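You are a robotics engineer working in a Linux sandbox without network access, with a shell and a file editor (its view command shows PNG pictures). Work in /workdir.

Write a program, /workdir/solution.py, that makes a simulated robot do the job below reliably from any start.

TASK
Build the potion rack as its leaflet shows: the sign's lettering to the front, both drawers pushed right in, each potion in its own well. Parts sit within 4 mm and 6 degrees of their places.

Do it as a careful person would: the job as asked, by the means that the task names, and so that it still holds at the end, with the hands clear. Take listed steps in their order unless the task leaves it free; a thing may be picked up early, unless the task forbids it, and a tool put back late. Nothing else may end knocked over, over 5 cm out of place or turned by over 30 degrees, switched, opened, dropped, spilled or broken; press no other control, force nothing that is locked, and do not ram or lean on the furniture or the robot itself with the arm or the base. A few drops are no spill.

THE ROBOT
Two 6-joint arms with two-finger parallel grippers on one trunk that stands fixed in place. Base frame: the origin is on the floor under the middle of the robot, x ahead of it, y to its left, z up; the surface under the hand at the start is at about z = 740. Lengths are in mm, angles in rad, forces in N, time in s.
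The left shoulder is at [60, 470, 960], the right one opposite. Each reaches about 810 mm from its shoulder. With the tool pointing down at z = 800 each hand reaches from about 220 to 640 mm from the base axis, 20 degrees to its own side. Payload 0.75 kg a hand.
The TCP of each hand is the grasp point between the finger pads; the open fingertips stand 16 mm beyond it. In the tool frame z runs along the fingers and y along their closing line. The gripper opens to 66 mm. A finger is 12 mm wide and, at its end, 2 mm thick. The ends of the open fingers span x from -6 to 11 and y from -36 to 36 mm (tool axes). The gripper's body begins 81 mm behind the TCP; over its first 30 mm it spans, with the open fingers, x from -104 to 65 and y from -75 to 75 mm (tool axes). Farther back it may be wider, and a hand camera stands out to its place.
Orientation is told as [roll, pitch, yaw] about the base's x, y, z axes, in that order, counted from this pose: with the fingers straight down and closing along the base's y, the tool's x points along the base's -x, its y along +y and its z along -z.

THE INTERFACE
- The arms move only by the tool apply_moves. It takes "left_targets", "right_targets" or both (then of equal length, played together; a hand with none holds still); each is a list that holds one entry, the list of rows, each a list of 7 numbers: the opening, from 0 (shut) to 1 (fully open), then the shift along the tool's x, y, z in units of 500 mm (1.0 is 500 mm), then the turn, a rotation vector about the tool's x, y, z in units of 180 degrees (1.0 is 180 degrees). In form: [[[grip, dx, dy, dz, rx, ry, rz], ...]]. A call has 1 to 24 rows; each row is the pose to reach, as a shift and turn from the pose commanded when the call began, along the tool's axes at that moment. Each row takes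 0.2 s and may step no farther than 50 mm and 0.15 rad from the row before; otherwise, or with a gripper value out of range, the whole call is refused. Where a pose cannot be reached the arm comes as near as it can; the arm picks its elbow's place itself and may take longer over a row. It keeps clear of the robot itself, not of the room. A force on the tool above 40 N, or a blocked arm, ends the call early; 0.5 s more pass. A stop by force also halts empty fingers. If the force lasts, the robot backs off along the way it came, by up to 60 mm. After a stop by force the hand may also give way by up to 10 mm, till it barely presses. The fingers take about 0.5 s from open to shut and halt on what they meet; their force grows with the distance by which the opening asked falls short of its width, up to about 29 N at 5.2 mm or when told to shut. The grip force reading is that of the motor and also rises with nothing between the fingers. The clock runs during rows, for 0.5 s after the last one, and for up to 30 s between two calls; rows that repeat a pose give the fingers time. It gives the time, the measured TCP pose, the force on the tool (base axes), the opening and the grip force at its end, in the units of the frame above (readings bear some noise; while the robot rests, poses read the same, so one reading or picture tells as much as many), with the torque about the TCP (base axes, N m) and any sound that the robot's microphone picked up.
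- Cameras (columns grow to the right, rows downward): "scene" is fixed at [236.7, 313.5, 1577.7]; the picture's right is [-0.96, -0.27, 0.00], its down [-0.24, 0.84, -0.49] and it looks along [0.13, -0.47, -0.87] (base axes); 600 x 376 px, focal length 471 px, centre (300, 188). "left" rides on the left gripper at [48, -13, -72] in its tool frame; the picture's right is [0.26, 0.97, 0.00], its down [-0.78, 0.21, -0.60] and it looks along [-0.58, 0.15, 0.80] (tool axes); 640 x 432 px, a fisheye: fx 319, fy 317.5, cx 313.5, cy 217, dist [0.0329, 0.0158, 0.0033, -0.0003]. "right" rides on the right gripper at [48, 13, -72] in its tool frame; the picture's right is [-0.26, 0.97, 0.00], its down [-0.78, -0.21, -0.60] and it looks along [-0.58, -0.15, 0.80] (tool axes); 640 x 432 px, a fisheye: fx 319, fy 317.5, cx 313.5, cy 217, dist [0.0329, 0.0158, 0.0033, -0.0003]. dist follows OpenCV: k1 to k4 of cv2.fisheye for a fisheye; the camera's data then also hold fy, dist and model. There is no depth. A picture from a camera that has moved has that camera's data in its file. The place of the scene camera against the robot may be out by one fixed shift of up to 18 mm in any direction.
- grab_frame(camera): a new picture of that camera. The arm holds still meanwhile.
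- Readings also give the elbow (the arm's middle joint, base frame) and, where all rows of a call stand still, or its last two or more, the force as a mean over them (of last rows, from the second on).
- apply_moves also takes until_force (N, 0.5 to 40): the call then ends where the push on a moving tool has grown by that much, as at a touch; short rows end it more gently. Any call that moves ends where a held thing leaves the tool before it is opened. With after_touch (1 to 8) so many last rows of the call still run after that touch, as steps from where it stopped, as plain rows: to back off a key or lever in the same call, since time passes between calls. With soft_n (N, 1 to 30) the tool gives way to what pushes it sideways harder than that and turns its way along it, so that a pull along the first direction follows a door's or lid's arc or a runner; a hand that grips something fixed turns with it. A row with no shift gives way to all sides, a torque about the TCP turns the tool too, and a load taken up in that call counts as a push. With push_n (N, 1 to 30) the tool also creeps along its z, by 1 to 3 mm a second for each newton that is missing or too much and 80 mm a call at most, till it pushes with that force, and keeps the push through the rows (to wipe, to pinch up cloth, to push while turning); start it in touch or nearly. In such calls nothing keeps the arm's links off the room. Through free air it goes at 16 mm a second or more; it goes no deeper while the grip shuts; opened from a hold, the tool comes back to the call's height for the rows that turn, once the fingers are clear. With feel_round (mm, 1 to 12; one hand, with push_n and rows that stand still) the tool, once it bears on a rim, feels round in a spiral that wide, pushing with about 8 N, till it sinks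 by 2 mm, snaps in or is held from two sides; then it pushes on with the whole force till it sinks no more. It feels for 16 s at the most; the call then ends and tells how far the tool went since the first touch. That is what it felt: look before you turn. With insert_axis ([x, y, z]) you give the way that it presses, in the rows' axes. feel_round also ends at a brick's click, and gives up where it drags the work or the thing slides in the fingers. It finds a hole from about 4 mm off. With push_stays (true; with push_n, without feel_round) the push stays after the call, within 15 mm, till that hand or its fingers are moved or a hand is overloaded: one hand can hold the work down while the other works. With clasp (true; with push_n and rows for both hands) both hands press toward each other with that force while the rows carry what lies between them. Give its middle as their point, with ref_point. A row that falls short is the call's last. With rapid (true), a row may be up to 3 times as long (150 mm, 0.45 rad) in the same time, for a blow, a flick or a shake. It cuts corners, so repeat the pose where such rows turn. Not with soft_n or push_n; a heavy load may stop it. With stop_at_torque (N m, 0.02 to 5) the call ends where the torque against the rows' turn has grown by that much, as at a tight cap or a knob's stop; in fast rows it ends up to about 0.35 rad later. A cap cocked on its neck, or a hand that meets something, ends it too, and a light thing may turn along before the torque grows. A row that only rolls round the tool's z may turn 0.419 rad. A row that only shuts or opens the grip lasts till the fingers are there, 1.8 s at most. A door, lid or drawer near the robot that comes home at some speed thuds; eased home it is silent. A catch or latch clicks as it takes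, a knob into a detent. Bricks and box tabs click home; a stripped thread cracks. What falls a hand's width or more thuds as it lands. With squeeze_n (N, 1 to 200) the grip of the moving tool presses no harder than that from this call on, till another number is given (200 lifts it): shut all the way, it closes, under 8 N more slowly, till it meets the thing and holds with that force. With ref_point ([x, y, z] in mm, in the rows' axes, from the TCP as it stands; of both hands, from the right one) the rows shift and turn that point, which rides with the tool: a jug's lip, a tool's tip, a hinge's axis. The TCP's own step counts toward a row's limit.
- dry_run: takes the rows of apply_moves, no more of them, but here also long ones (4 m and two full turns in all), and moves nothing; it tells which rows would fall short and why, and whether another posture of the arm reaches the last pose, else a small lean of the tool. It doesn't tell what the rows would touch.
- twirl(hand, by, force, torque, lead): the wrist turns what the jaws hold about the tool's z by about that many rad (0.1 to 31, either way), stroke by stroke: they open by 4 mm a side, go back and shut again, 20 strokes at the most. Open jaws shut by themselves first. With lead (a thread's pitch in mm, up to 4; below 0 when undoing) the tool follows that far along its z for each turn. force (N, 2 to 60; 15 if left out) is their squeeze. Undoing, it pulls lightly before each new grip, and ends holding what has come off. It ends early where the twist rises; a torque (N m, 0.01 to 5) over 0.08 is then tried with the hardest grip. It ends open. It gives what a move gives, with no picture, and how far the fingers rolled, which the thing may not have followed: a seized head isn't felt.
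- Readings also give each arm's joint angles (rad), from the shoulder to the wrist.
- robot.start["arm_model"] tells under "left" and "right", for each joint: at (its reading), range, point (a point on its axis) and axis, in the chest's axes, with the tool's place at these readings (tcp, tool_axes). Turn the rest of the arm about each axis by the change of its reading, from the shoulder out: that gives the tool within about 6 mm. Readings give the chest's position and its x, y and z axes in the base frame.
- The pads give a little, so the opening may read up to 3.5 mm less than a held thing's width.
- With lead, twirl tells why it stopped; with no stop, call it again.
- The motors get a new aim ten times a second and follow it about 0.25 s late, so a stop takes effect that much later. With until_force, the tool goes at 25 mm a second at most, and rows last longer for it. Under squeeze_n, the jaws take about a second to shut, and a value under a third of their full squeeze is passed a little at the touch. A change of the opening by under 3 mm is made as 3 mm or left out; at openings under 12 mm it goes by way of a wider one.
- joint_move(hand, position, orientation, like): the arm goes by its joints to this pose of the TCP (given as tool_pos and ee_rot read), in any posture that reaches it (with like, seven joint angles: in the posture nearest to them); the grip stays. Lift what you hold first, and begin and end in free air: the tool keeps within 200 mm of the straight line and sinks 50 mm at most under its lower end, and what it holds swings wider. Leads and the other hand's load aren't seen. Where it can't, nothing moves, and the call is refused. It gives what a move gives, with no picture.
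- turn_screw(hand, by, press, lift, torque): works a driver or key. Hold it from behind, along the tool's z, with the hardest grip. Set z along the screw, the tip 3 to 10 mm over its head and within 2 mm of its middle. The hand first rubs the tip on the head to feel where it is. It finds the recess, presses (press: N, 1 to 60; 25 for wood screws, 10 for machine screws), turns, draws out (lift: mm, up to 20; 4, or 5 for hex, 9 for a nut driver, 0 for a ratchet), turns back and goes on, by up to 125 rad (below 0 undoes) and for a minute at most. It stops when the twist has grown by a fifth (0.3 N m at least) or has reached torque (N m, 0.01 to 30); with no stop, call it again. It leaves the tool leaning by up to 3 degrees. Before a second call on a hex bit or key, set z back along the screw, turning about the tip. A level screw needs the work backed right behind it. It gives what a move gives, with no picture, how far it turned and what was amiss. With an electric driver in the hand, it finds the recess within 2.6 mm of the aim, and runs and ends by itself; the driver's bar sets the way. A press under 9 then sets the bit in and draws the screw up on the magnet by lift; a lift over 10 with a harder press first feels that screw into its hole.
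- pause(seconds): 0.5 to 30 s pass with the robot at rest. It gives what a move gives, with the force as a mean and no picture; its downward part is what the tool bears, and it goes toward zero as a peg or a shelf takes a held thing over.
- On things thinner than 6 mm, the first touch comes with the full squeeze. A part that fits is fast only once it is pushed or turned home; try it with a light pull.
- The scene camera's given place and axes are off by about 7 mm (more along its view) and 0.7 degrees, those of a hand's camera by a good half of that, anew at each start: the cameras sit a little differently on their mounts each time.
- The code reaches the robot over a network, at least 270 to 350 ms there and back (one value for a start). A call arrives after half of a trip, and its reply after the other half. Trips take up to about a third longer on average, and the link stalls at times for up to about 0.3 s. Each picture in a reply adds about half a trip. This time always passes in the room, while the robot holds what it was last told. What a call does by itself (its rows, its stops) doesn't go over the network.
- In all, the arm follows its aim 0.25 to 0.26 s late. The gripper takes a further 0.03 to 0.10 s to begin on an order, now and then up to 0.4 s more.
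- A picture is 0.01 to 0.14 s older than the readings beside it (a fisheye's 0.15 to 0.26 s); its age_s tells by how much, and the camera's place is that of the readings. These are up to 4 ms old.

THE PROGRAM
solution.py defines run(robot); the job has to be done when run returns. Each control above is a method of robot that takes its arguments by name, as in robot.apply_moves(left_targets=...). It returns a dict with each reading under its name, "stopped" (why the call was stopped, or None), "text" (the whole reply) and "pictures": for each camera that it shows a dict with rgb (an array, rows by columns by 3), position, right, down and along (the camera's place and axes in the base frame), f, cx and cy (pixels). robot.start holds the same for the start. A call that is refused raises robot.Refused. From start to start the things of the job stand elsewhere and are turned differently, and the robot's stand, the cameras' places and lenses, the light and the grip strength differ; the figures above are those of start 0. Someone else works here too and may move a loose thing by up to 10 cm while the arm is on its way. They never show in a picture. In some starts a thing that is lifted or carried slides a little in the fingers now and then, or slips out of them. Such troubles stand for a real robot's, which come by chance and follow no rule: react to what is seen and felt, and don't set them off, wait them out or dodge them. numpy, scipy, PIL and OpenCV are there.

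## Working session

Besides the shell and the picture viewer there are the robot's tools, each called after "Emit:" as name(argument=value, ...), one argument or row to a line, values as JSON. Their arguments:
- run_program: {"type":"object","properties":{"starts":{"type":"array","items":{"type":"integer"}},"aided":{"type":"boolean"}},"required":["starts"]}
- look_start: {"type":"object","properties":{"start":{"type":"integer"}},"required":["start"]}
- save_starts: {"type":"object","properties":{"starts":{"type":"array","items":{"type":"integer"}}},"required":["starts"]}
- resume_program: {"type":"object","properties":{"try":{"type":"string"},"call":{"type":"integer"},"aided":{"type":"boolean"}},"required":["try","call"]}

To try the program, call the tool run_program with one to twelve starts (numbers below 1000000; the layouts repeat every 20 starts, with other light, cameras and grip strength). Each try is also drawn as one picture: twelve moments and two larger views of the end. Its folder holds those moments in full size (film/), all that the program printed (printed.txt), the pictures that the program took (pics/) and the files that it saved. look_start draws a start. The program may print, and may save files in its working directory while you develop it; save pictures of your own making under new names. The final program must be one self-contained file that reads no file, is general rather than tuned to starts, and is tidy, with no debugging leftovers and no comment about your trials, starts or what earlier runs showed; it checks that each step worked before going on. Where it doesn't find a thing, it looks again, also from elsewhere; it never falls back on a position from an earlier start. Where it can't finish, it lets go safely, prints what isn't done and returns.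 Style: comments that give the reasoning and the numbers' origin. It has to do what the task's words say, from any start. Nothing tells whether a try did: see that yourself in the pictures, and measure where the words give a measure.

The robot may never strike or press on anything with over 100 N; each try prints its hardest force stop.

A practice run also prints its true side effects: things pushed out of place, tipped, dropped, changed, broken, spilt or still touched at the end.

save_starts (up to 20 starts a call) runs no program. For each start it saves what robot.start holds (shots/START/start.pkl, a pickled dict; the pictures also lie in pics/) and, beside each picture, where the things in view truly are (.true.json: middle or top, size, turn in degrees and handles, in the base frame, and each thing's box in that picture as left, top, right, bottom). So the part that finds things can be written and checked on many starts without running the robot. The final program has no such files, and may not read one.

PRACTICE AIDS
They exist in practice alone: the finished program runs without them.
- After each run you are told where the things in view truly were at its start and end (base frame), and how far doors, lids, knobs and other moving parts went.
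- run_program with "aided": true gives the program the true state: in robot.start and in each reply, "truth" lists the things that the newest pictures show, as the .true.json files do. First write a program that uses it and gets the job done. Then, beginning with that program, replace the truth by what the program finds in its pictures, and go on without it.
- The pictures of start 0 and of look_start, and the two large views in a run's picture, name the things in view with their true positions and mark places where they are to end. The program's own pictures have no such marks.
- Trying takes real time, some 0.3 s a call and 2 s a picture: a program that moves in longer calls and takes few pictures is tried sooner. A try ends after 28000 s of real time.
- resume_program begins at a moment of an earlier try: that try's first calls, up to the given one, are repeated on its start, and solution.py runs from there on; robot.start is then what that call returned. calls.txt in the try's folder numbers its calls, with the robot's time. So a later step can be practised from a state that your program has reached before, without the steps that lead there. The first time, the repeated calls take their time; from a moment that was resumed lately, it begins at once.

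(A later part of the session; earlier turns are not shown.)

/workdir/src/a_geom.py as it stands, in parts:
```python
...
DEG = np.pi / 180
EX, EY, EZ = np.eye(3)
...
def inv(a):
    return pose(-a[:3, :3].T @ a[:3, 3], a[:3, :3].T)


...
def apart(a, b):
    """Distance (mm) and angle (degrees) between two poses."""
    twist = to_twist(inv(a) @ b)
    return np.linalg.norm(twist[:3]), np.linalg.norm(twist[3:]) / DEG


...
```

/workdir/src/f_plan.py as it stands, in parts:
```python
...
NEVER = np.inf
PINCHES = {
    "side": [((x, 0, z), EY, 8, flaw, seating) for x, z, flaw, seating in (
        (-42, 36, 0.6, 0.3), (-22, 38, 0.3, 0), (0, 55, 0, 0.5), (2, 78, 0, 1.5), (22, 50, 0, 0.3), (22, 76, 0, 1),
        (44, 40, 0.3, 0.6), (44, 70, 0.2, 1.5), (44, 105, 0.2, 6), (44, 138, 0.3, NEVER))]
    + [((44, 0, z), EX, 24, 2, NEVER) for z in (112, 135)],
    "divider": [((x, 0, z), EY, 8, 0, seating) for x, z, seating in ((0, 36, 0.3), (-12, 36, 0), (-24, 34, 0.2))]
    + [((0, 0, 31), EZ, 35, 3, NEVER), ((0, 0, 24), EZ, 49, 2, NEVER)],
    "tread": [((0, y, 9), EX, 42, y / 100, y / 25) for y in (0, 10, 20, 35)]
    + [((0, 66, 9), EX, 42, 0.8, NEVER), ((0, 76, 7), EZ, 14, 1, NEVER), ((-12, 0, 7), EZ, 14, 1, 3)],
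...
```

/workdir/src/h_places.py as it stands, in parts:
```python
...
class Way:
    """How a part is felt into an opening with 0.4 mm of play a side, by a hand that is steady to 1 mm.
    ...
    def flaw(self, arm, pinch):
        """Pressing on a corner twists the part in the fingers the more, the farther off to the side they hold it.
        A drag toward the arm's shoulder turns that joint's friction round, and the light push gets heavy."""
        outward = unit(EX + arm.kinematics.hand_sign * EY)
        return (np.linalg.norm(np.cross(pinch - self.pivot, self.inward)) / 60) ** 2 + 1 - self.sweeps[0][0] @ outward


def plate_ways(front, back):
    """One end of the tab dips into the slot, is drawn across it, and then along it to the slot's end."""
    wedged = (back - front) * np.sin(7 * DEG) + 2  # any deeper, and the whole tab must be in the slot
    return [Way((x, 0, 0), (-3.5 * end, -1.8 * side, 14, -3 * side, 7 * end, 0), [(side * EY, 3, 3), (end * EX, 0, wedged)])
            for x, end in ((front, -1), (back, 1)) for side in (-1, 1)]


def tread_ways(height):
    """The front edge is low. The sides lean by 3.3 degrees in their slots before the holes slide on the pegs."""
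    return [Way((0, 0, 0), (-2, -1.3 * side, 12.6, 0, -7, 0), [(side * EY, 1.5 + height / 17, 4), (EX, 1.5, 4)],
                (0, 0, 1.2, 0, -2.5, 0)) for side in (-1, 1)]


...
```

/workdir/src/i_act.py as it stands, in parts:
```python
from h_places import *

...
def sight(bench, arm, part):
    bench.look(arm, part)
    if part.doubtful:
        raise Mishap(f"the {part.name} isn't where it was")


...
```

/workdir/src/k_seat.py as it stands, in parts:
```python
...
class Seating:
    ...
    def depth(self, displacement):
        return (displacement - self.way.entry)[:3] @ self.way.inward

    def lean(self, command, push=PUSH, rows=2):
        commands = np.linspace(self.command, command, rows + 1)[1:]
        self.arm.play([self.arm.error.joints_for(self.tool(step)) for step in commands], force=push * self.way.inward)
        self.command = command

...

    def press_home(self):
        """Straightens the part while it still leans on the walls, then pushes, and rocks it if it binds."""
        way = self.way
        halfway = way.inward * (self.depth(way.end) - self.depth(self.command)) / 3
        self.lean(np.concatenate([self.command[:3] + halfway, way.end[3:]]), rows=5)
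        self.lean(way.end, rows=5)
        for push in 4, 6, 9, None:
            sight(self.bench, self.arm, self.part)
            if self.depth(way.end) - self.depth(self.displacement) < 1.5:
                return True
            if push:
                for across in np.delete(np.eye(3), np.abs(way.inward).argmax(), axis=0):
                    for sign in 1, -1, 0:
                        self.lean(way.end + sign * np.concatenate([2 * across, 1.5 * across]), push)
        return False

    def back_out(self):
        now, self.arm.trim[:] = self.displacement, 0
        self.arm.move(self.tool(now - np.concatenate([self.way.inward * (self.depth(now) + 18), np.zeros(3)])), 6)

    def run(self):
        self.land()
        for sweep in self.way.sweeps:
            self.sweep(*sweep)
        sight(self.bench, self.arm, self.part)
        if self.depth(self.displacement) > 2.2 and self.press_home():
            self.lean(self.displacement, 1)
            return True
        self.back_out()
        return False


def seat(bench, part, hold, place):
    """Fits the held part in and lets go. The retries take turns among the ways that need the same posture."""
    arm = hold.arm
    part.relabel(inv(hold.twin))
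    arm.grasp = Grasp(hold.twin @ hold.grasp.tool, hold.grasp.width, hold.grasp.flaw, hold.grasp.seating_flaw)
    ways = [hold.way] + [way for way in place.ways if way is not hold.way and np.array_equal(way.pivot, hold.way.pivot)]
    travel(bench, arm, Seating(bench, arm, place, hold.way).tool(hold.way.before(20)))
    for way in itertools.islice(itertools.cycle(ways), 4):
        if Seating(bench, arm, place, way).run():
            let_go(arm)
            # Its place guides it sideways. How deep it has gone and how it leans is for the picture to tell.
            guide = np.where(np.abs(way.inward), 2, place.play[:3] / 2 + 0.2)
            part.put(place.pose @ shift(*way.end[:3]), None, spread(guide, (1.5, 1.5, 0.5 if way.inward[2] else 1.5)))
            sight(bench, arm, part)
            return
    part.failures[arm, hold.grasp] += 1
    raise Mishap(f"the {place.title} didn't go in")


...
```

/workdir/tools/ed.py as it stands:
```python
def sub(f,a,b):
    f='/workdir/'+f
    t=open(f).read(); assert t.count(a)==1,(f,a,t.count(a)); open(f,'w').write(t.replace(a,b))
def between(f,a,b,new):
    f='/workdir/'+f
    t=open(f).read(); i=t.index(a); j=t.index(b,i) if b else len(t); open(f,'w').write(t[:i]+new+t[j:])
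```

```bash
cd /workdir && awk '/seat upper tread/{f=1} /-> False/{if(f){print;exit}} f' runs/024_start26/log.txt | cut -c1-170; for r in runs/023_start0 runs/023_start11 runs/024_start23 runs/024_start26 runs/024_start33; do grep -B2 "   sits" $r/log.txt | grep look | sed 's/.*\] \([a-z ]*=[0-9,.]*\) at.*\(err.*\)/\1 \2/' | cut -c1-50| tr '\n' ';' | sed 's/  */ /g'; echo; done
```

```text
[182] seat upper tread L 11.9 p[-15 28 13] z[-0 -3 -9] cam[-1 -9 3] str609 pivot[0. 0. 0.] entry[-2.   1.3 12.6  0.  -7.   0. ]
   look186 l marks=86,0.97 hand[-0.1 -1.8 -0.2 -0.3  0.1  0. ] tread=16,0.96 w=10.9 slid[1. 1.] at[ 13.2   1.1 127.4   0.3  -6.   -0.5] err[1.5 1.  0.4]
   look188 l marks=78,1.00 hand[-0.1 -0.   0.1 -0.1  0.  -0. ] tread=16,0.98 w=10.9 slid[1.  1.1] at[ 13.6   0.9 115.4   0.1  -6.8  -0.2] err[1.8 0.8 0.4]
      lean193 cmd[-2.   1.3 12.6  0.  -7.   0. ] now[-1.2 -1.1 15.3 -0.5 -7.5  0. ] F[ 2.8 -2.1 11.1] depth -2.7
    sweep (array([-0., -1., -0.]), 6.794117647058823, 4) [-1.2 -1.1 15.3 -0.5 -7.5  0. ]
      lean194 cmd[-2.  -0.7 12.6  0.  -7.   0. ] now[-1.4 -1.  15.  -0.5 -7.4 -0. ] F[ 2.4 -1.7 10.6] depth -2.4
      lean195 cmd[-2.  -2.7 12.6  0.  -7.   0. ] now[-1.5 -1.5 14.9 -0.4 -7.3 -0.1] F[-4.4  5.1  6.1] depth -2.3
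      lean196 cmd[-2.  -4.7 12.6  0.  -7.   0. ] now[-1.5 -2.1 15.1 -0.5 -7.4 -0. ] F[-5.9  4.4  7.3] depth -2.5
      lean197 cmd[-2.  -6.7 12.6  0.  -7.   0. ] now[-1.4 -4.8 15.1 -0.5 -7.3  0. ] F[-6.2  4.6  6.7] depth -2.5
      lean198 cmd[-2.  -8.7 12.6  0.  -7.   0. ] now[-1.3 -6.5 15.2 -0.5 -7.2  0.2] F[-6.   5.1  7.3] depth -2.6
      lean199 cmd[ -2.  -10.7  12.6   0.   -7.    0. ] now[-0.7 -7.6 15.2 -0.5 -7.1  0.2] F[-6.5  6.4  7.3] depth -2.6
    sweep (array([1., 0., 0.]), 1.5, 4) [-0.7 -7.6 15.2 -0.5 -7.1  0.2]
      lean200 cmd[  0.  -10.7  12.6   0.   -7.    0. ] now[-0.2 -8.5 14.8 -0.5 -7.   0.4] F[-7.8  6.3  8. ] depth -2.2
      lean201 cmd[  2.  -10.7  12.6   0.   -7.    0. ] now[ 0.4 -9.2 14.9 -0.5 -6.9  0.4] F[-7.6  6.2  8.7] depth -2.3
      lean202 cmd[  4.  -10.7  12.6   0.   -7.    0. ] now[  1.4 -10.3  14.8  -0.5  -6.9   0.4] F[-7.3  6.1  6.7] depth -2.2
      lean203 cmd[  6.  -10.7  12.6   0.   -7.    0. ] now[  2.4 -11.   14.8  -0.4  -6.9   0.2] F[-7.8  5.9  7.8] depth -2.2
   look204 l marks=90,0.94 hand[ 0.   1.1 -0.5  0.3 -0.   0. ] tread=15,0.98 w=10.9 slid[0.9 1.4] at[ 16.9 -11.9 112.8   0.3  -7.1   0.6] err[0.  0.  0.8]
[205] !!     seating upper tread -> False [ 0.7 -9.3 26.2  0.6 -6.6  0.7]
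side=85,0.99 err[-0.4 -0. -0.6];side=56,0.91 err[0.4 0.2 0. ];divider=52,0.94 err[ 0.2 0.2 -0.2];tread=100,0.93 err[0.3 0.6 0.7];tread=81,0.89 err[ 0.4 -1.2 1.1];sign=83,0.96 err[ 0.4 -0.9 -0.8];drawer=80,0.57 err[ 0.8 -0.5 0. ] divider:16,0.44;drawer=47,0.75 err[ 4.5 -1.7 -2.1];drawer=34,0.87 err[ 2.3 -1.2 -0.3];green potion=11,1.00 err[ 0.3 -0.4 -1.3];blue potion=12,1.00 err[-0.3 -0.6 -1.3] green poti;red potion=14,0.86 err[-0.5 0.2 -1.2];yellow potion=28,0.99 err[ 1.2 0.2 -0.8]; look493 r marks=962,0.87 hand[ 0.1 -0.2 -0.5 -0; look495 r marks=977,0.89 hand[-1.7 0.7 -1.1 -0;
side=93,0.94 err[-0.4 -0.4 -0.2];side=67,0.92 err[-0.1 -0.2 0.1];divider=48,0.92 err[-0.6 -0.4 2.2];tread=85,0.91 err[-0.2 1.5 0.5];tread=63,1.00 err[0.5 0.8 0.9];sign=59,0.93 err[ 0.5 2.7 -0.2];drawer=58,0.64 err[ 1.2 0.5 -1.1];drawer=60,0.68 err[ 1.7 0. -0.7];blue potion=29,0.74 err[ 0.5 0.5 -1. ];green potion=45,0.85 err[ 0.7 -0.4 -1. ];yellow potion=14,0.86 err[ 0. 1.2 -1.3];red potion=28,0.54 err[ 0.7 -0.8 0.6] yellow poti; look568 r marks=998,0.89 hand[ 0.8 0.1 -0.2 -0; look572 l marks=1012,0.91 hand[ 1.4 -0.5 -0.3 ;green potion=40,0.87 err[ 2.3 0.6 -0.5] drawer:15; look630 r marks=1002,0.90 hand[ 0.8 0.5 -1.5 -; look634 l marks=996,0.89 hand[-0.2 0.1 -0.2 0;
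side=97,0.93 err[ 0.6 -0.3 -0.3];side=56,0.95 err[ 0.3 -0.9 0.5];divider=46,0.67 err[ 1.1 0.6 -8.8];
side=63,0.89 err[-0.1 -0.4 0.2];side=72,0.93 err[-0.3 0.2 -0.6];divider=42,0.74 err[ 1.9 -0.6 -6.4];tread=125,0.90 err[0.7 0.6 0.2];tread=30,1.00 err[-0.5 0.3 1. ];sign=125,0.92 err[0. 0.2 0.7];drawer=68,0.83 err[ 2.6 -0.7 -1.1];drawer=58,0.80 err[ 0.7 -0.1 -1.5];green potion=51,0.91 err[ 0.6 -0. 0.3];blue potion=52,0.85 err[ 1.2 -0. 0.3];yellow potion=47,0.93 err[ 0.4 -0.2 0.4];red potion=44,0.94 err[ 0.6 -0.3 0.6]; look524 r marks=1094,0.86 hand[-0.2 -0.2 0.1 -; look527 l marks=1057,0.87 hand[ 0.5 -0.6 0.3 ;
side=81,0.97 err[0.2 0.9 0.2];side=67,0.92 err[ 0.5 -0.3 0.5];divider=30,0.62 err[ 2.2 0.8 -6.9];tread=102,0.90 err[0.1 0.5 0.8];tread=62,0.90 err[0.4 0.2 1.1];sign=155,0.86 err[1. 2.2 0.8];drawer=53,0.84 err[ 2.2 0.4 -1.2];drawer=73,0.77 err[ 3.3 0.9 -1.7];drawer=63,0.87 err[-0.7 1.1 0.5];green potion=70,0.85 err[ 0.7 -0.2 -0. ];blue potion=52,0.96 err[0.5 0.4 0.3];yellow potion=59,0.76 err[ 1. -0.1 -0.1];red potion=44,0.96 err[-0.8 -0.4 0.6]; look520 r marks=1044,0.88 hand[ 0.6 -1.4 0.1 -; look524 l marks=1082,0.88 hand[ 1. -0.3 0.3 -;
```

```bash
cd /workdir && cat tmp/sim.py tools/off.py
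```

```text
"""Whole job with perfect kinematics and no pictures: tests the planners."""
import sys,re,glob
src=''.join(re.sub(r'^from [a-y]_\w+ import \*\n+','',open(f).read(),flags=re.M)+'\n' for f in sorted(glob.glob('/workdir/src/[a-y]_*.py')))
exec(compile(src,'sol','exec'))
import pickle,json,time
np.set_printoptions(precision=1,suppress=True,linewidth=200)
KIND={'stepped side':'side','drawer divider':'divider','bottle tread':'tread','herb drawer':'drawer','potions sign':'sign'}
def truthpose(t): return shift(t['centre'][0],t['centre'][1],t['foot_top_z'][0])@turn(EZ,t['yaw']+90)
def tw(T): t=to_twist(T);return np.r_[t[:3],t[3:]/DEG]
class Fake:
    def __init__(s,st): s.start=pickle.load(open(f'/workdir/shots/{st}/start.pkl','rb'))
def truth(st):
    th={}
    for c in ['scene','left','right']:
        for t in json.load(open(f'/workdir/shots/{st}/pics/000_{c}.true.json'))['things']: th[(t['name'],tuple(t['centre']))]=t
    return list(th.values())
def setup(st):
    b=Bench(Fake(st));parts=[]
    for t in truth(st):
        n=KIND.get(t['name'],t['name'])
        if n=='potion rack plinth': b.plinth.local=truthpose(t)
        elif n in SHAPES: p=Part(n);p.lay(truthpose(t),.3,.3);parts.append(p)
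    if not any(p.name=='divider' for p in parts): p=Part('divider');p.lay(b.plinth.pose@shift(60,148,0),.5,.5);parts.append(p)
    b.parts=parts;b.missing=[];return b
OUT=[]
def _play(self,postures,force=None,rest=1):
    self.q=np.array(postures[-1]);self.read=self.kinematics.tool(self.q);self.hand.local=self.error.true_pose(self.q)
    if not self.held: self.width=self.opening;self.set_fingers(self.width)
Arm.play=_play;Arm.resync=lambda s:None
def _grip(self,o):
    self.opening=o;self.width=o if o else max(getattr(self,'want',1)-1,0);self.set_fingers(self.width)
Arm.grip=_grip
_close=close_on
def close_on(b,p,h): h.arm.want=h.grasp.width;return _close(b,p,h)
def _look(self,arm,part=None,picture=None):
    if part:
        v=self.view(arm,self.robot.start['pictures'][arm.name]);e=Edges(v,self.bodies,self.things);w=np.minimum(e.contrast/4,1)**2
        n=w[e.owner==self.bodies.index(part)].sum();m=w[np.isin(e.owner,[self.bodies.index(x) for x in self.landmarks])].sum()
        part.seen=n>=10;OUT.append(f'{n:.0f}/{m:.0f}')
Bench.look=_look
def _run(self):
    self.land=None
    for d in (self.way.before(20),self.way.entry,self.way.end):
        self.arm.play([self.arm.error.joints_for(self.tool(d))]);self.bench.look(self.arm,self.part)
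    return True
Seating.run=_run
def desc(h,where=None):
    g=h.grasp;s=f"{h.arm.name[0].upper()} {h.flaw:.1f} p{g.pinch.round()}"
    if where is not None:
        T=where@h.twin@g.tool;s+=f" z{(T[:3,2]*10).round()} c{(T[:3,0]*10).round()} s{h.arm.kinematics.stretch(T):.0f}"
    return re.sub(' +',' ',s.replace('. ',' ').replace('.]',']').replace('-0 ','0 ').replace('[ ','['))
def announce(name,fn):
    old=globals()[name]
    def new(*a,**k):
        OUT.append(fn(*a,**k));return old(*a,**k)
    globals()[name]=new
announce('pick_up',lambda b,p,h:f'PICK {desc(h,p.pose)}')
announce('seat',lambda b,p,h,pl:f'SEAT {desc(h,pl.pose)}')
announce('hand_over',lambda b,p,g,t,m:f'HANDOVER {desc(t,m)}')
announce('put_down',lambda b,a,s:f'PUT {tw(inv(b.plinth.pose)@s)[[0,1,5]]}')
announce('push_drawer',lambda b,d,pl:'PUSH')
def simulate(b,verbose=True):
    steps=leaflet_steps(b.plinth);res=[]
    for step in steps:
        for _ in step:
            t=time.time();OUT.clear();before=[p for p in step if not p.part]
            for k in range(8):
                try: advance(b,[p for p in step if not p.part])
                except Mishap as e: OUT.append(f'!!MISHAP {e}');[get_clear(b,a) for a in b.arms]
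                except Stuck as e: OUT.append(f'!!STUCK {e}');break
                if any(p.part for p in before): break
            done=[p for p in before if p.part]
            if not done:
                pl=before[0];p=next((a.held for a in b.arms if a.held),None) or next(p for p in b.parts if p.name==pl.name and not p.place)
                for a in b.arms: a.held=None
                p.lay(pl.pose,.3,.3);settle_in(p,pl);done=[pl];OUT.append('!!FORCED')
            print(f'{done[0].title:13s} {time.time()-t:3.0f}s',*OUT,flush=True)
if __name__=='__main__':
    for st in map(int,sys.argv[1:]):
        b=setup(st);print('--- start',st,b.plinth.pose[:2,3],len(b.parts));simulate(b)
import sys; sys.path.insert(0,'/workdir/src')
import glob,importlib,os
mod=os.path.basename(sorted(glob.glob('/workdir/src/[a-y]_*.py'))[-1])[:-3]
exec(f'from {mod} import *')
import pickle,json,time
np.set_printoptions(precision=1,suppress=True,linewidth=200)
KIND={'stepped side':'side','drawer divider':'divider','bottle tread':'tread','herb drawer':'drawer','potions sign':'sign'}
def truthpose(t): return shift(t['centre'][0],t['centre'][1],t['foot_top_z'][0])@turn(EZ,t['yaw']+90)
def tw(T): t=to_twist(T);return np.r_[t[:3],t[3:]/DEG]
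def alltruth(st):
    th={}
    for c in ['scene','left','right']:
        for t in json.load(open(f'/workdir/shots/{st}/pics/000_{c}.true.json'))['things']: th[(t['name'],tuple(t['centre']))]=t
    return list(th.values())
class Fake:
    def __init__(s,st): s.start=pickle.load(open(f'/workdir/shots/{st}/start.pkl','rb'))
def offline(st):
    b=Bench(Fake(st));T=alltruth(st)
    for t in T:
        n=KIND.get(t['name'],t['name'])
        if n=='potion rack plinth': b.plinth.local=truthpose(t)
        elif n in SHAPES: b.parts.append(Body(n,truthpose(t),SHAPES[n]))
    if not any(p.name=='divider' for p in b.parts): b.parts.append(Body('divider',b.plinth.pose@shift(60,148,0),SHAPES['divider']))
    return b
```

```bash
cd /workdir && cp -r src tmp/src_ctx6 && cat tools/ed.py && ./py - <<'E'
from ed import *
# ---- pinches
between('f_plan','    "side": [((x, 0, z), EY, 8, flaw, seating)','    "tread": [((0, y, 9)','''    "side": [((x, 0, z), EY, 8, flaw, seating) for x, z, flaw, seating in (
        (-42, 36, 0.8, 3), (-22, 38, 0.5, 1), (-4, 40, 0.1, 0), (0, 56, 0, 0.4), (2, 78, 0, 1.5), (20, 44, 0, 0.9),
        (22, 76, 0, 2), (44, 40, 0.3, 3), (44, 70, 0.2, 4), (44, 105, 0.2, 8), (44, 138, 0.3, NEVER))]
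    + [((44, 0, z), EX, 24, 2, NEVER) for z in (112, 135)],
    "divider": [((x, 0, z), EY, 8, 0, seating) for x, z, seating in ((0, 32, 0), (-11, 32, 0.6), (-24, 34, 2.5))]
    + [((0, 0, 31), EZ, 35, 3, NEVER), ((0, 0, 24), EZ, 49, 2, NEVER)],
''')
# ---- ways
between('h_places','def plate_ways','def tread_ways','''def plate_ways(front, back):
    """One end of the tab dips into the slot, is drawn across it, and then along it to the slot's end.

    At about twice this tilt, the tab would wedge between the slot's ends.
    """
    dip = (back - front) * np.sin(4.5 * DEG)
    return [Way(((front + back) / 2, 0, 0), (-3 * end, -1.8 * side, 14 + dip / 2, -3 * side, 4.5 * end, 0),
                [(side * EY, 3, 2.5), (end * EX, 0, dip + 3)]) for end in (-1, 1) for side in (-1, 1)]


''')
sub('h_places','''        return (np.linalg.norm(np.cross(pinch - self.pivot, self.inward)) / 60) ** 2 + 1 - self.sweeps[0][0] @ outward''',
'''        heavy = np.mean([1 - direction @ outward for direction, *_ in self.sweeps])
        return (np.linalg.norm(np.cross(pinch - self.pivot, self.inward)) / 60) ** 2 + heavy''')
# ---- seating
between('k_seat','    def press_home','    def back_out','''    def sink(self, push, rocking=np.zeros(6)):
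        """Follows the part in. The command is never more than 4 mm ahead, or the part would turn in the fingers."""
        way = self.way
        while True:
            before = self.depth(self.displacement)
            rest = max(self.depth(way.end) - before - 4, 0)
            self.lean(way.end + rocking - np.concatenate([way.inward * rest, np.zeros(3)]), push)
            if rest == 0 or self.depth(self.displacement) < before + 1:
                return

    def press_home(self):
        """Straightens the part while it still leans on the walls, then pushes, and rocks it if it binds."""
        way = self.way
        self.lean(np.concatenate([self.command[:3], way.end[3:]]), rows=5)
        self.sink(self.PUSH)
        for push in 3, 5, 8, None:
            sight(self.bench, self.arm, self.part)
            left = way.end - self.displacement
            if left[:3] @ way.inward < 1.5 and np.abs(left[3:5]).max() < 4:
                return True
            if not push or apart(self.arm.grasp.tool, inv(self.part.local))[1] > 10:
                return False
            for across in np.delete(np.eye(3), np.abs(way.inward).argmax(), axis=0):
                for sign in 1, -1, 0:
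                    self.sink(push, sign * np.concatenate([2 * across, 1.5 * across]))

''')
sub('k_seat','self.displacement) > 2.2 and','self.displacement) > 2 and')
sub('k_seat','''    ways = [hold.way] + [way for way in place.ways if way is not hold.way and np.array_equal(way.pivot, hold.way.pivot)]
''','''    ways = [hold.way] + [way for way in place.ways if way is not hold.way and np.linalg.norm((way.entry - hold.way.entry)[3:]) < 7]
''')
E
time ./py tmp/sim.py 3 13 2>&1 | grep -E "^---|side|divider"
```

```text
def sub(f,a,b):
    f='/workdir/'+f
    t=open(f).read(); assert t.count(a)==1,(f,a,t.count(a)); open(f,'w').write(t.replace(a,b))
def between(f,a,b,new):
    f='/workdir/'+f
    t=open(f).read(); i=t.index(a); j=t.index(b,i) if b else len(t); open(f,'w').write(t[:i]+new+t[j:])
--- start 3 [478.  20.] 12
left side       4s PICK L 0.7 p[-22 0 38] z[0 -9 -5] c[0 5 -9] s453 81/82 78/79 33/75 SEAT L 0.8 p[-22 0 38] z[9 0 -5] c[-5 0 -9] s447 53/137 54/180 36/158 99/222
right side      3s PICK L 0.2 p[22 0 76] z[0 -7 -7] c[0 7 -7] s509 64/133 66/112 35/148 HANDOVER R 0.0 p[-22 0 38] z[0 6 -8] c[0 8 6] s452 46/82 82/252 96/217 61/195 SEAT R 0.5 p[-22 0 38] z[5 0 -9] c[9 0 5] s515 61/140 61/136 44/117 62/223
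divider         1s PICK L 1.5 p[-24 0 34] z[5 0 -9] c[-9 0 -5] s464 49/154 52/82 32/88 SEAT L 0.6 p[-24 0 34] z[5 0 -9] c[-9 0 -5] s530 34/249 32/189 23/96 53/205
--- start 13 [428.  70.] 12
left side       4s PICK L 0.1 p[22 0 76] z[ 0 -3 -10] c[0 10 -3] s424 84/129 87/129 61/34 SEAT L 1.4 p[22 0 76] z[ 3 0 -10] c[-10 0 -3] s487 61/156 61/148 43/128 108/147
right side      2s PICK L 0.3 p[-22 0 38] z[ 0 3 -10] c[0 10 3] s511 70/52 72/37 56/1 SEAT L 0.5 p[-22 0 38] z[ 3 0 -10] c[10 0 3] s552 54/142 54/114 37/110 67/182
divider         1s PICK L 2.0 p[-24 0 34] z[7 0 -7] c[-7 0 -7] s362 51/133 53/78 39/69 SEAT L 0.8 p[-24 0 34] z[7 0 -7] c[-7 0 -7] s441 41/252 39/199 22/97 53/223Traceback (most recent call last):
  File "<stdin>", line 3, in <module>
  File "/workdir/tools/ed.py", line 6, in between
    t=open(f).read(); i=t.index(a); j=t.index(b,i) if b else len(t); open(f,'w').write(t[:i]+new+t[j:])
      ~~~~^^^
FileNotFoundError: [Errno 2] No such file or directory: '/workdir/f_plan'

real	1m22.695s
user	1m21.857s
sys	0m0.760s
```

```bash
cd /workdir && cat > tools/ed.py <<'E'
def _p(f): return '/workdir/'+f if '/' in f or '.' in f else f'/workdir/src/{f}.py'
def sub(f,a,b):
    f=_p(f)
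    t=open(f).read(); assert t.count(a)==1,(f,a,t.count(a)); open(f,'w').write(t.replace(a,b))
def between(f,a,b,new):
    f=_p(f)
    t=open(f).read(); i=t.index(a); j=t.index(b,i) if b else len(t); open(f,'w').write(t[:i]+new+t[j:])
E
./py - <<'E'
from ed import *
# ---- pinches
between('f_plan','    "side": [((x, 0, z), EY, 8, flaw, seating)','    "tread": [((0, y, 9)','''    "side": [((x, 0, z), EY, 8, flaw, seating) for x, z, flaw, seating in (
        (-42, 36, 0.8, 3), (-22, 38, 0.5, 1), (-4, 40, 0.1, 0), (0, 56, 0, 0.4), (2, 78, 0, 1.5), (20, 44, 0, 0.9),
        (22, 76, 0, 2), (44, 40, 0.3, 3), (44, 70, 0.2, 4), (44, 105, 0.2, 8), (44, 138, 0.3, NEVER))]
    + [((44, 0, z), EX, 24, 2, NEVER) for z in (112, 135)],
    "divider": [((x, 0, z), EY, 8, 0, seating) for x, z, seating in ((0, 32, 0), (-11, 32, 0.6), (-24, 34, 2.5))]
    + [((0, 0, 31), EZ, 35, 3, NEVER), ((0, 0, 24), EZ, 49, 2, NEVER)],
''')
# ---- ways
between('h_places','def plate_ways','def tread_ways','''def plate_ways(front, back):
    """One end of the tab dips into the slot, is drawn across it, and then along it to the slot's end.

    At about twice this tilt, the tab would wedge between the slot's ends.
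    """
    dip = (back - front) * np.sin(4.5 * DEG)
    return [Way(((front + back) / 2, 0, 0), (-3 * end, -1.8 * side, 14 + dip / 2, -3 * side, 4.5 * end, 0),
                [(side * EY, 3, 2.5), (end * EX, 0, dip + 3)]) for end in (-1, 1) for side in (-1, 1)]


''')
sub('h_places','''        return (np.linalg.norm(np.cross(pinch - self.pivot, self.inward)) / 60) ** 2 + 1 - self.sweeps[0][0] @ outward''',
'''        heavy = np.mean([1 - direction @ outward for direction, *_ in self.sweeps])
        return (np.linalg.norm(np.cross(pinch - self.pivot, self.inward)) / 60) ** 2 + heavy''')
# ---- seating
between('k_seat','    def press_home','    def back_out','''    def sink(self, push, rocking=np.zeros(6)):
        """Follows the part in. The command is never more than 4 mm ahead, or the part would turn in the fingers."""
        way = self.way
        while True:
            before = self.depth(self.displacement)
            rest = max(self.depth(way.end) - before - 4, 0)
            self.lean(way.end + rocking - np.concatenate([way.inward * rest, np.zeros(3)]), push)
            if rest == 0 or self.depth(self.displacement) < before + 1:
                return

    def press_home(self):
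        """Straightens the part while it still leans on the walls, then pushes, and rocks it if it binds."""
        way = self.way
        self.lean(np.concatenate([self.command[:3], way.end[3:]]), rows=5)
        self.sink(self.PUSH)
        for push in 3, 5, 8, None:
            sight(self.bench, self.arm, self.part)
            left = way.end - self.displacement
            if left[:3] @ way.inward < 1.5 and np.abs(left[3:5]).max() < 4:
                return True
            if not push or apart(self.arm.grasp.tool, inv(self.part.local))[1] > 10:
                return False
            for across in np.delete(np.eye(3), np.abs(way.inward).argmax(), axis=0):
                for sign in 1, -1, 0:
                    self.sink(push, sign * np.concatenate([2 * across, 1.5 * across]))

''')
sub('k_seat','self.displacement) > 2.2 and','self.displacement) > 2 and')
sub('k_seat','''    ways = [hold.way] + [way for way in place.ways if way is not hold.way and np.array_equal(way.pivot, hold.way.pivot)]
''','''    ways = [hold.way] + [way for way in place.ways if way is not hold.way and np.linalg.norm((way.entry - hold.way.entry)[3:]) < 7]
''')
E
sed -i 's/^def simulate(b,verbose=True):/def simulate(b,verbose=True):\n    import os/; s/^    for step in steps:$/    for step in steps[:int(os.environ.get("N",9))]:/' tmp/sim.py
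(N=2 ./py tmp/sim.py 0 1 2 3 4 5 6 7 8 9 > tmp/s1.txt 2>&1 & N=2 ./py tmp/sim.py 10 11 12 13 14 15 16 17 18 19 > tmp/s2.txt 2>&1; wait); cat tmp/s1.txt tmp/s2.txt | sed 's/ c\[[^]]*\]//g; s/ [0-9]*\/[0-9]*//g; s/  */ /g' | cut -c1-170
```

```text
--- start 0 [ 428. -130.] 12
left side 7s PICK L 0.2 p[22 0 76] z[0 -7 -7] s491 HANDOVER R 0.0 p[-4 0 40] z[0 6 -8] s457 SEAT R 0.4 p[-4 0 40] z[5 0 -9] s483
right side 4s PICK L 2.1 p[44 0 135] z[5 0 -9] s504 HANDOVER R 0.0 p[-4 0 40] z[-2 5 -8] s496 SEAT R 0.9 p[-4 0 40] z[9 0 -5] s338
divider 1s PICK R 1.7 p[-11 0 32] z[7 0 -7] s559 SEAT R 1.6 p[-11 0 32] z[7 0 -7] s394
--- start 1 [478. -80.] 12
left side 6s PICK L 1.1 p[0 0 56] z[ 0 -10 -3] s470 SEAT L 1.3 p[0 0 56] z[10 0 -3] s540
right side 3s PICK L 0.3 p[44 0 105] z[0 -3 -10] s555 HANDOVER R 0.0 p[-4 0 40] z[-4 6 -7] s526 SEAT R 0.8 p[-4 0 40] z[9 0 -5] s407
divider 2s PICK L 0.2 p[-24 0 34] z[5 0 -9] s530 HANDOVER R 0.0 p[-11 0 32] z[0 6 -8] s536 SEAT R 1.4 p[-11 0 32] z[7 0 -7] s463
--- start 2 [ 478. -130.] 12
left side 6s PICK L 0.2 p[22 0 76] z[0 -7 -7] s538 HANDOVER R 0.0 p[-4 0 40] z[0 6 -8] s457 SEAT R 0.4 p[-4 0 40] z[5 0 -9] s512
right side 4s PICK L 2.2 p[44 0 135] z[5 0 -9] s534 HANDOVER R 0.0 p[-4 0 40] z[-2 5 -8] s535 SEAT R 0.9 p[-4 0 40] z[9 0 -5] s368
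divider 2s PICK L 0.2 p[-24 0 34] z[7 0 -7] s548 HANDOVER R 0.0 p[-11 0 32] z[-3 8 -5] s430 SEAT R 1.4 p[-11 0 32] z[9 0 -5] s407
--- start 3 [478. 20.] 12
left side 5s PICK L 1.0 p[0 0 56] z[ 0 -10 -3] s458 SEAT L 1.4 p[0 0 56] z[10 0 -3] s452
right side 4s PICK L 0.2 p[22 0 76] z[0 -7 -7] s509 HANDOVER R 0.0 p[-4 0 40] z[0 6 -8] s457 SEAT R 0.4 p[-4 0 40] z[5 0 -9] s526
divider 1s PICK L 1.5 p[-24 0 34] z[5 0 -9] s464 SEAT L 3.0 p[-24 0 34] z[5 0 -9] s530
--- start 4 [478. 70.] 12
right side 5s PICK L 1.0 p[0 0 56] z[ 0 -10 -3] s461 SEAT L 1.3 p[0 0 56] z[10 0 -3] s524
left side 1s PICK L 1.1 p[-4 0 40] z[0 5 -9] s566 SEAT L 0.9 p[-4 0 40] z[5 0 -9] s462
divider 1s PICK L 2.7 p[-24 0 34] z[5 0 -9] s433 SEAT L 3.1 p[-24 0 34] z[5 0 -9] s488
--- start 5 [478. 20.] 12
left side 4s PICK L 1.0 p[0 0 56] z[ 0 -10 -3] s458 SEAT L 1.4 p[0 0 56] z[10 0 -3] s452
right side 4s PICK L 0.2 p[22 0 76] z[0 -7 -7] s509 HANDOVER R 0.0 p[-4 0 40] z[0 6 -8] s457 SEAT R 0.4 p[-4 0 40] z[5 0 -9] s526
divider 1s PICK L 1.5 p[-24 0 34] z[5 0 -9] s464 SEAT L 3.0 p[-24 0 34] z[5 0 -9] s530
--- start 6 [528. 20.] 12
left side 5s PICK L 0.6 p[-4 0 40] z[ 0 -10 -3] s510 SEAT L 1.4 p[-4 0 40] z[10 0 -3] s480
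right side 3s PICK L 0.2 p[22 0 76] z[0 -7 -7] s559 HANDOVER R 0.0 p[-4 0 40] z[-4 7 -6] s526 SEAT R 0.5 p[-4 0 40] z[7 0 -7] s534
divider 1s PICK L 0.9 p[-24 0 34] z[5 0 -9] s497 SEAT L 3.3 p[-24 0 34] z[5 0 -9] s553
--- start 7 [428. 20.] 12
left side 5s PICK L 0.0 p[2 0 78] z[ 0 0 -10] s458 SEAT L 2.2 p[2 0 78] z[ 0 0 -10] s547
right side 2s PICK L 0.4 p[-4 0 40] z[0 5 -9] s548 SEAT L 2.3 p[-4 0 40] z[5 0 -9] s582
divider 1s PICK L 3.0 p[-11 0 32] z[7 0 -7] s407 SEAT L 1.3 p[-11 0 32] z[7 0 -7] s492
--- start 8 [ 478. -130.] 12
left side 7s PICK L 0.2 p[22 0 76] z[0 -7 -7] s538 HANDOVER R 0.0 p[-4 0 40] z[0 6 -8] s457 SEAT R 0.4 p[-4 0 40] z[5 0 -9] s511
right side 4s PICK L 2.2 p[44 0 135] z[5 0 -9] s535 HANDOVER R 0.0 p[-4 0 40] z[-2 5 -8] s535 SEAT R 0.9 p[-4 0 40] z[9 0 -5] s368
divider 2s PICK L 0.2 p[-24 0 34] z[7 0 -7] s548 HANDOVER R 0.0 p[-11 0 32] z[-3 8 -5] s430 SEAT R 1.4 p[-11 0 32] z[9 0 -5] s406
--- start 9 [478. 70.] 12
right side 5s PICK L 1.0 p[0 0 56] z[ 0 -10 -3] s461 SEAT L 1.3 p[0 0 56] z[10 0 -3] s524
left side 1s PICK L 1.1 p[-4 0 40] z[0 5 -9] s566 SEAT L 0.9 p[-4 0 40] z[5 0 -9] s462
divider 1s PICK L 2.5 p[-24 0 34] z[7 0 -7] s395 SEAT L 3.2 p[-24 0 34] z[7 0 -7] s462
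--- start 10 [478. -80.] 12
left side 7s PICK L 1.1 p[0 0 56] z[ 0 -10 -3] s470 SEAT L 1.3 p[0 0 56] z[10 0 -3] s540
right side 3s PICK L 0.3 p[44 0 105] z[0 -3 -10] s555 HANDOVER R 0.0 p[-4 0 40] z[-4 6 -7] s526 SEAT R 0.8 p[-4 0 40] z[9 0 -5] s407
divider 2s PICK L 0.2 p[-24 0 34] z[5 0 -9] s530 HANDOVER R 0.0 p[-11 0 32] z[0 6 -8] s536 SEAT R 1.4 p[-11 0 32] z[7 0 -7] s463
--- start 11 [428. -30.] 12
left side 6s PICK L 1.0 p[-22 0 38] z[0 -9 -5] s406 SEAT L 1.8 p[-22 0 38] z[9 0 -5] s470
right side 5s PICK L 0.2 p[22 0 76] z[0 -7 -7] s464 HANDOVER R 0.0 p[-4 0 40] z[0 6 -8] s468 SEAT R 0.7 p[-4 0 40] z[5 0 -9] s456
divider 1s PICK L 2.4 p[-11 0 32] z[7 0 -7] s445 SEAT L 1.2 p[-11 0 32] z[7 0 -7] s538
--- start 12 [428. -80.] 12
left side 6s PICK L 1.0 p[-22 0 38] z[0 -9 -5] s416 SEAT L 1.7 p[-22 0 38] z[9 0 -5] s517
right side 3s PICK L 0.3 p[44 0 105] z[0 -3 -10] s509 HANDOVER R 0.0 p[-4 0 40] z[-4 6 -7] s450 SEAT R 0.8 p[-4 0 40] z[9 0 -5] s380
divider 2s PICK L 0.2 p[-24 0 34] z[5 0 -9] s499 HANDOVER R 0.0 p[-11 0 32] z[0 6 -8] s548 SEAT R 1.4 p[-11 0 32] z[7 0 -7] s438
--- start 13 [428. 70.] 12
left side 5s PICK L 0.0 p[2 0 78] z[ 0 0 -10] s437 SEAT L 1.8 p[2 0 78] z[ 0 0 -10] s513
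right side 2s PICK L 0.3 p[-4 0 40] z[0 5 -9] s522 SEAT L 0.4 p[-4 0 40] z[5 0 -9] s538
divider 1s PICK L 3.7 p[-11 0 32] z[7 0 -7] s371 SEAT L 1.3 p[-11 0 32] z[7 0 -7] s447
--- start 14 [478. -80.] 12
left side 7s PICK L 1.1 p[0 0 56] z[ 0 -10 -3] s470 SEAT L 1.3 p[0 0 56] z[10 0 -3] s540
right side 3s PICK L 0.3 p[44 0 105] z[0 -7 -7] s519 HANDOVER R 0.0 p[-4 0 40] z[0 6 -8] s538 SEAT R 1.1 p[-4 0 40] z[5 0 -9] s455
divider 2s PICK L 0.2 p[-24 0 34] z[5 0 -9] s530 HANDOVER R 0.0 p[-11 0 32] z[0 6 -8] s536 SEAT R 1.4 p[-11 0 32] z[7 0 -7] s463
--- start 15 [428. -80.] 12
left side 6s PICK L 1.0 p[-22 0 38] z[0 -9 -5] s416 SEAT L 1.7 p[-22 0 38] z[9 0 -5] s517
right side 3s PICK L 0.3 p[44 0 105] z[0 -3 -10] s509 HANDOVER R 0.0 p[-4 0 40] z[-4 6 -7] s450 SEAT R 0.8 p[-4 0 40] z[9 0 -5] s380
divider 2s PICK L 0.2 p[-24 0 34] z[5 0 -9] s499 HANDOVER R 0.0 p[-11 0 32] z[0 6 -8] s548 SEAT R 1.4 p[-11 0 32] z[7 0 -7] s438
--- start 16 [428. -30.] 12
left side 6s PICK L 1.0 p[-22 0 38] z[0 -9 -5] s407 SEAT L 1.8 p[-22 0 38] z[9 0 -5] s470
right side 5s PICK L 0.2 p[22 0 76] z[0 -7 -7] s465 HANDOVER R 0.0 p[-4 0 40] z[0 6 -8] s468 SEAT R 0.7 p[-4 0 40] z[5 0 -9] s456
divider 1s PICK L 2.4 p[-11 0 32] z[7 0 -7] s445 SEAT L 1.2 p[-11 0 32] z[7 0 -7] s538
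--- start 17 [428. -30.] 12
left side 5s PICK L 1.0 p[-22 0 38] z[0 -9 -5] s407 SEAT L 1.8 p[-22 0 38] z[9 0 -5] s470
right side 4s PICK L 0.2 p[22 0 76] z[0 -7 -7] s465 HANDOVER R 0.0 p[-4 0 40] z[0 6 -8] s468 SEAT R 0.7 p[-4 0 40] z[5 0 -9] s456
divider 1s PICK L 2.4 p[-11 0 32] z[7 0 -7] s445 SEAT L 1.2 p[-11 0 32] z[7 0 -7] s538
--- start 18 [ 478. -130.] 12
left side 7s PICK L 0.2 p[22 0 76] z[0 -7 -7] s538 HANDOVER R 0.0 p[-4 0 40] z[0 6 -8] s457 SEAT R 0.4 p[-4 0 40] z[5 0 -9] s512
right side 4s PICK L 2.2 p[44 0 135] z[5 0 -9] s535 HANDOVER R 0.0 p[-4 0 40] z[-2 5 -8] s535 SEAT R 0.9 p[-4 0 40] z[9 0 -5] s368
divider 2s PICK L 0.2 p[-24 0 34] z[7 0 -7] s548 HANDOVER R 0.0 p[-11 0 32] z[0 6 -8] s456 SEAT R 1.8 p[-11 0 32] z[5 0 -9] s444
--- start 19 [478. -80.] 12
left side 6s PICK L 1.1 p[0 0 56] z[ 0 -10 -3] s470 SEAT L 1.3 p[0 0 56] z[10 0 -3] s540
right side 3s PICK L 0.3 p[44 0 105] z[0 -3 -10] s555 HANDOVER R 0.0 p[-4 0 40] z[-4 6 -7] s526 SEAT R 0.8 p[-4 0 40] z[9 0 -5] s407
divider 2s PICK L 0.2 p[-24 0 34] z[5 0 -9] s530 HANDOVER R 0.0 p[-11 0 32] z[0 6 -8] s536 SEAT R 1.4 p[-11 0 32] z[7 0 -7] s463
```

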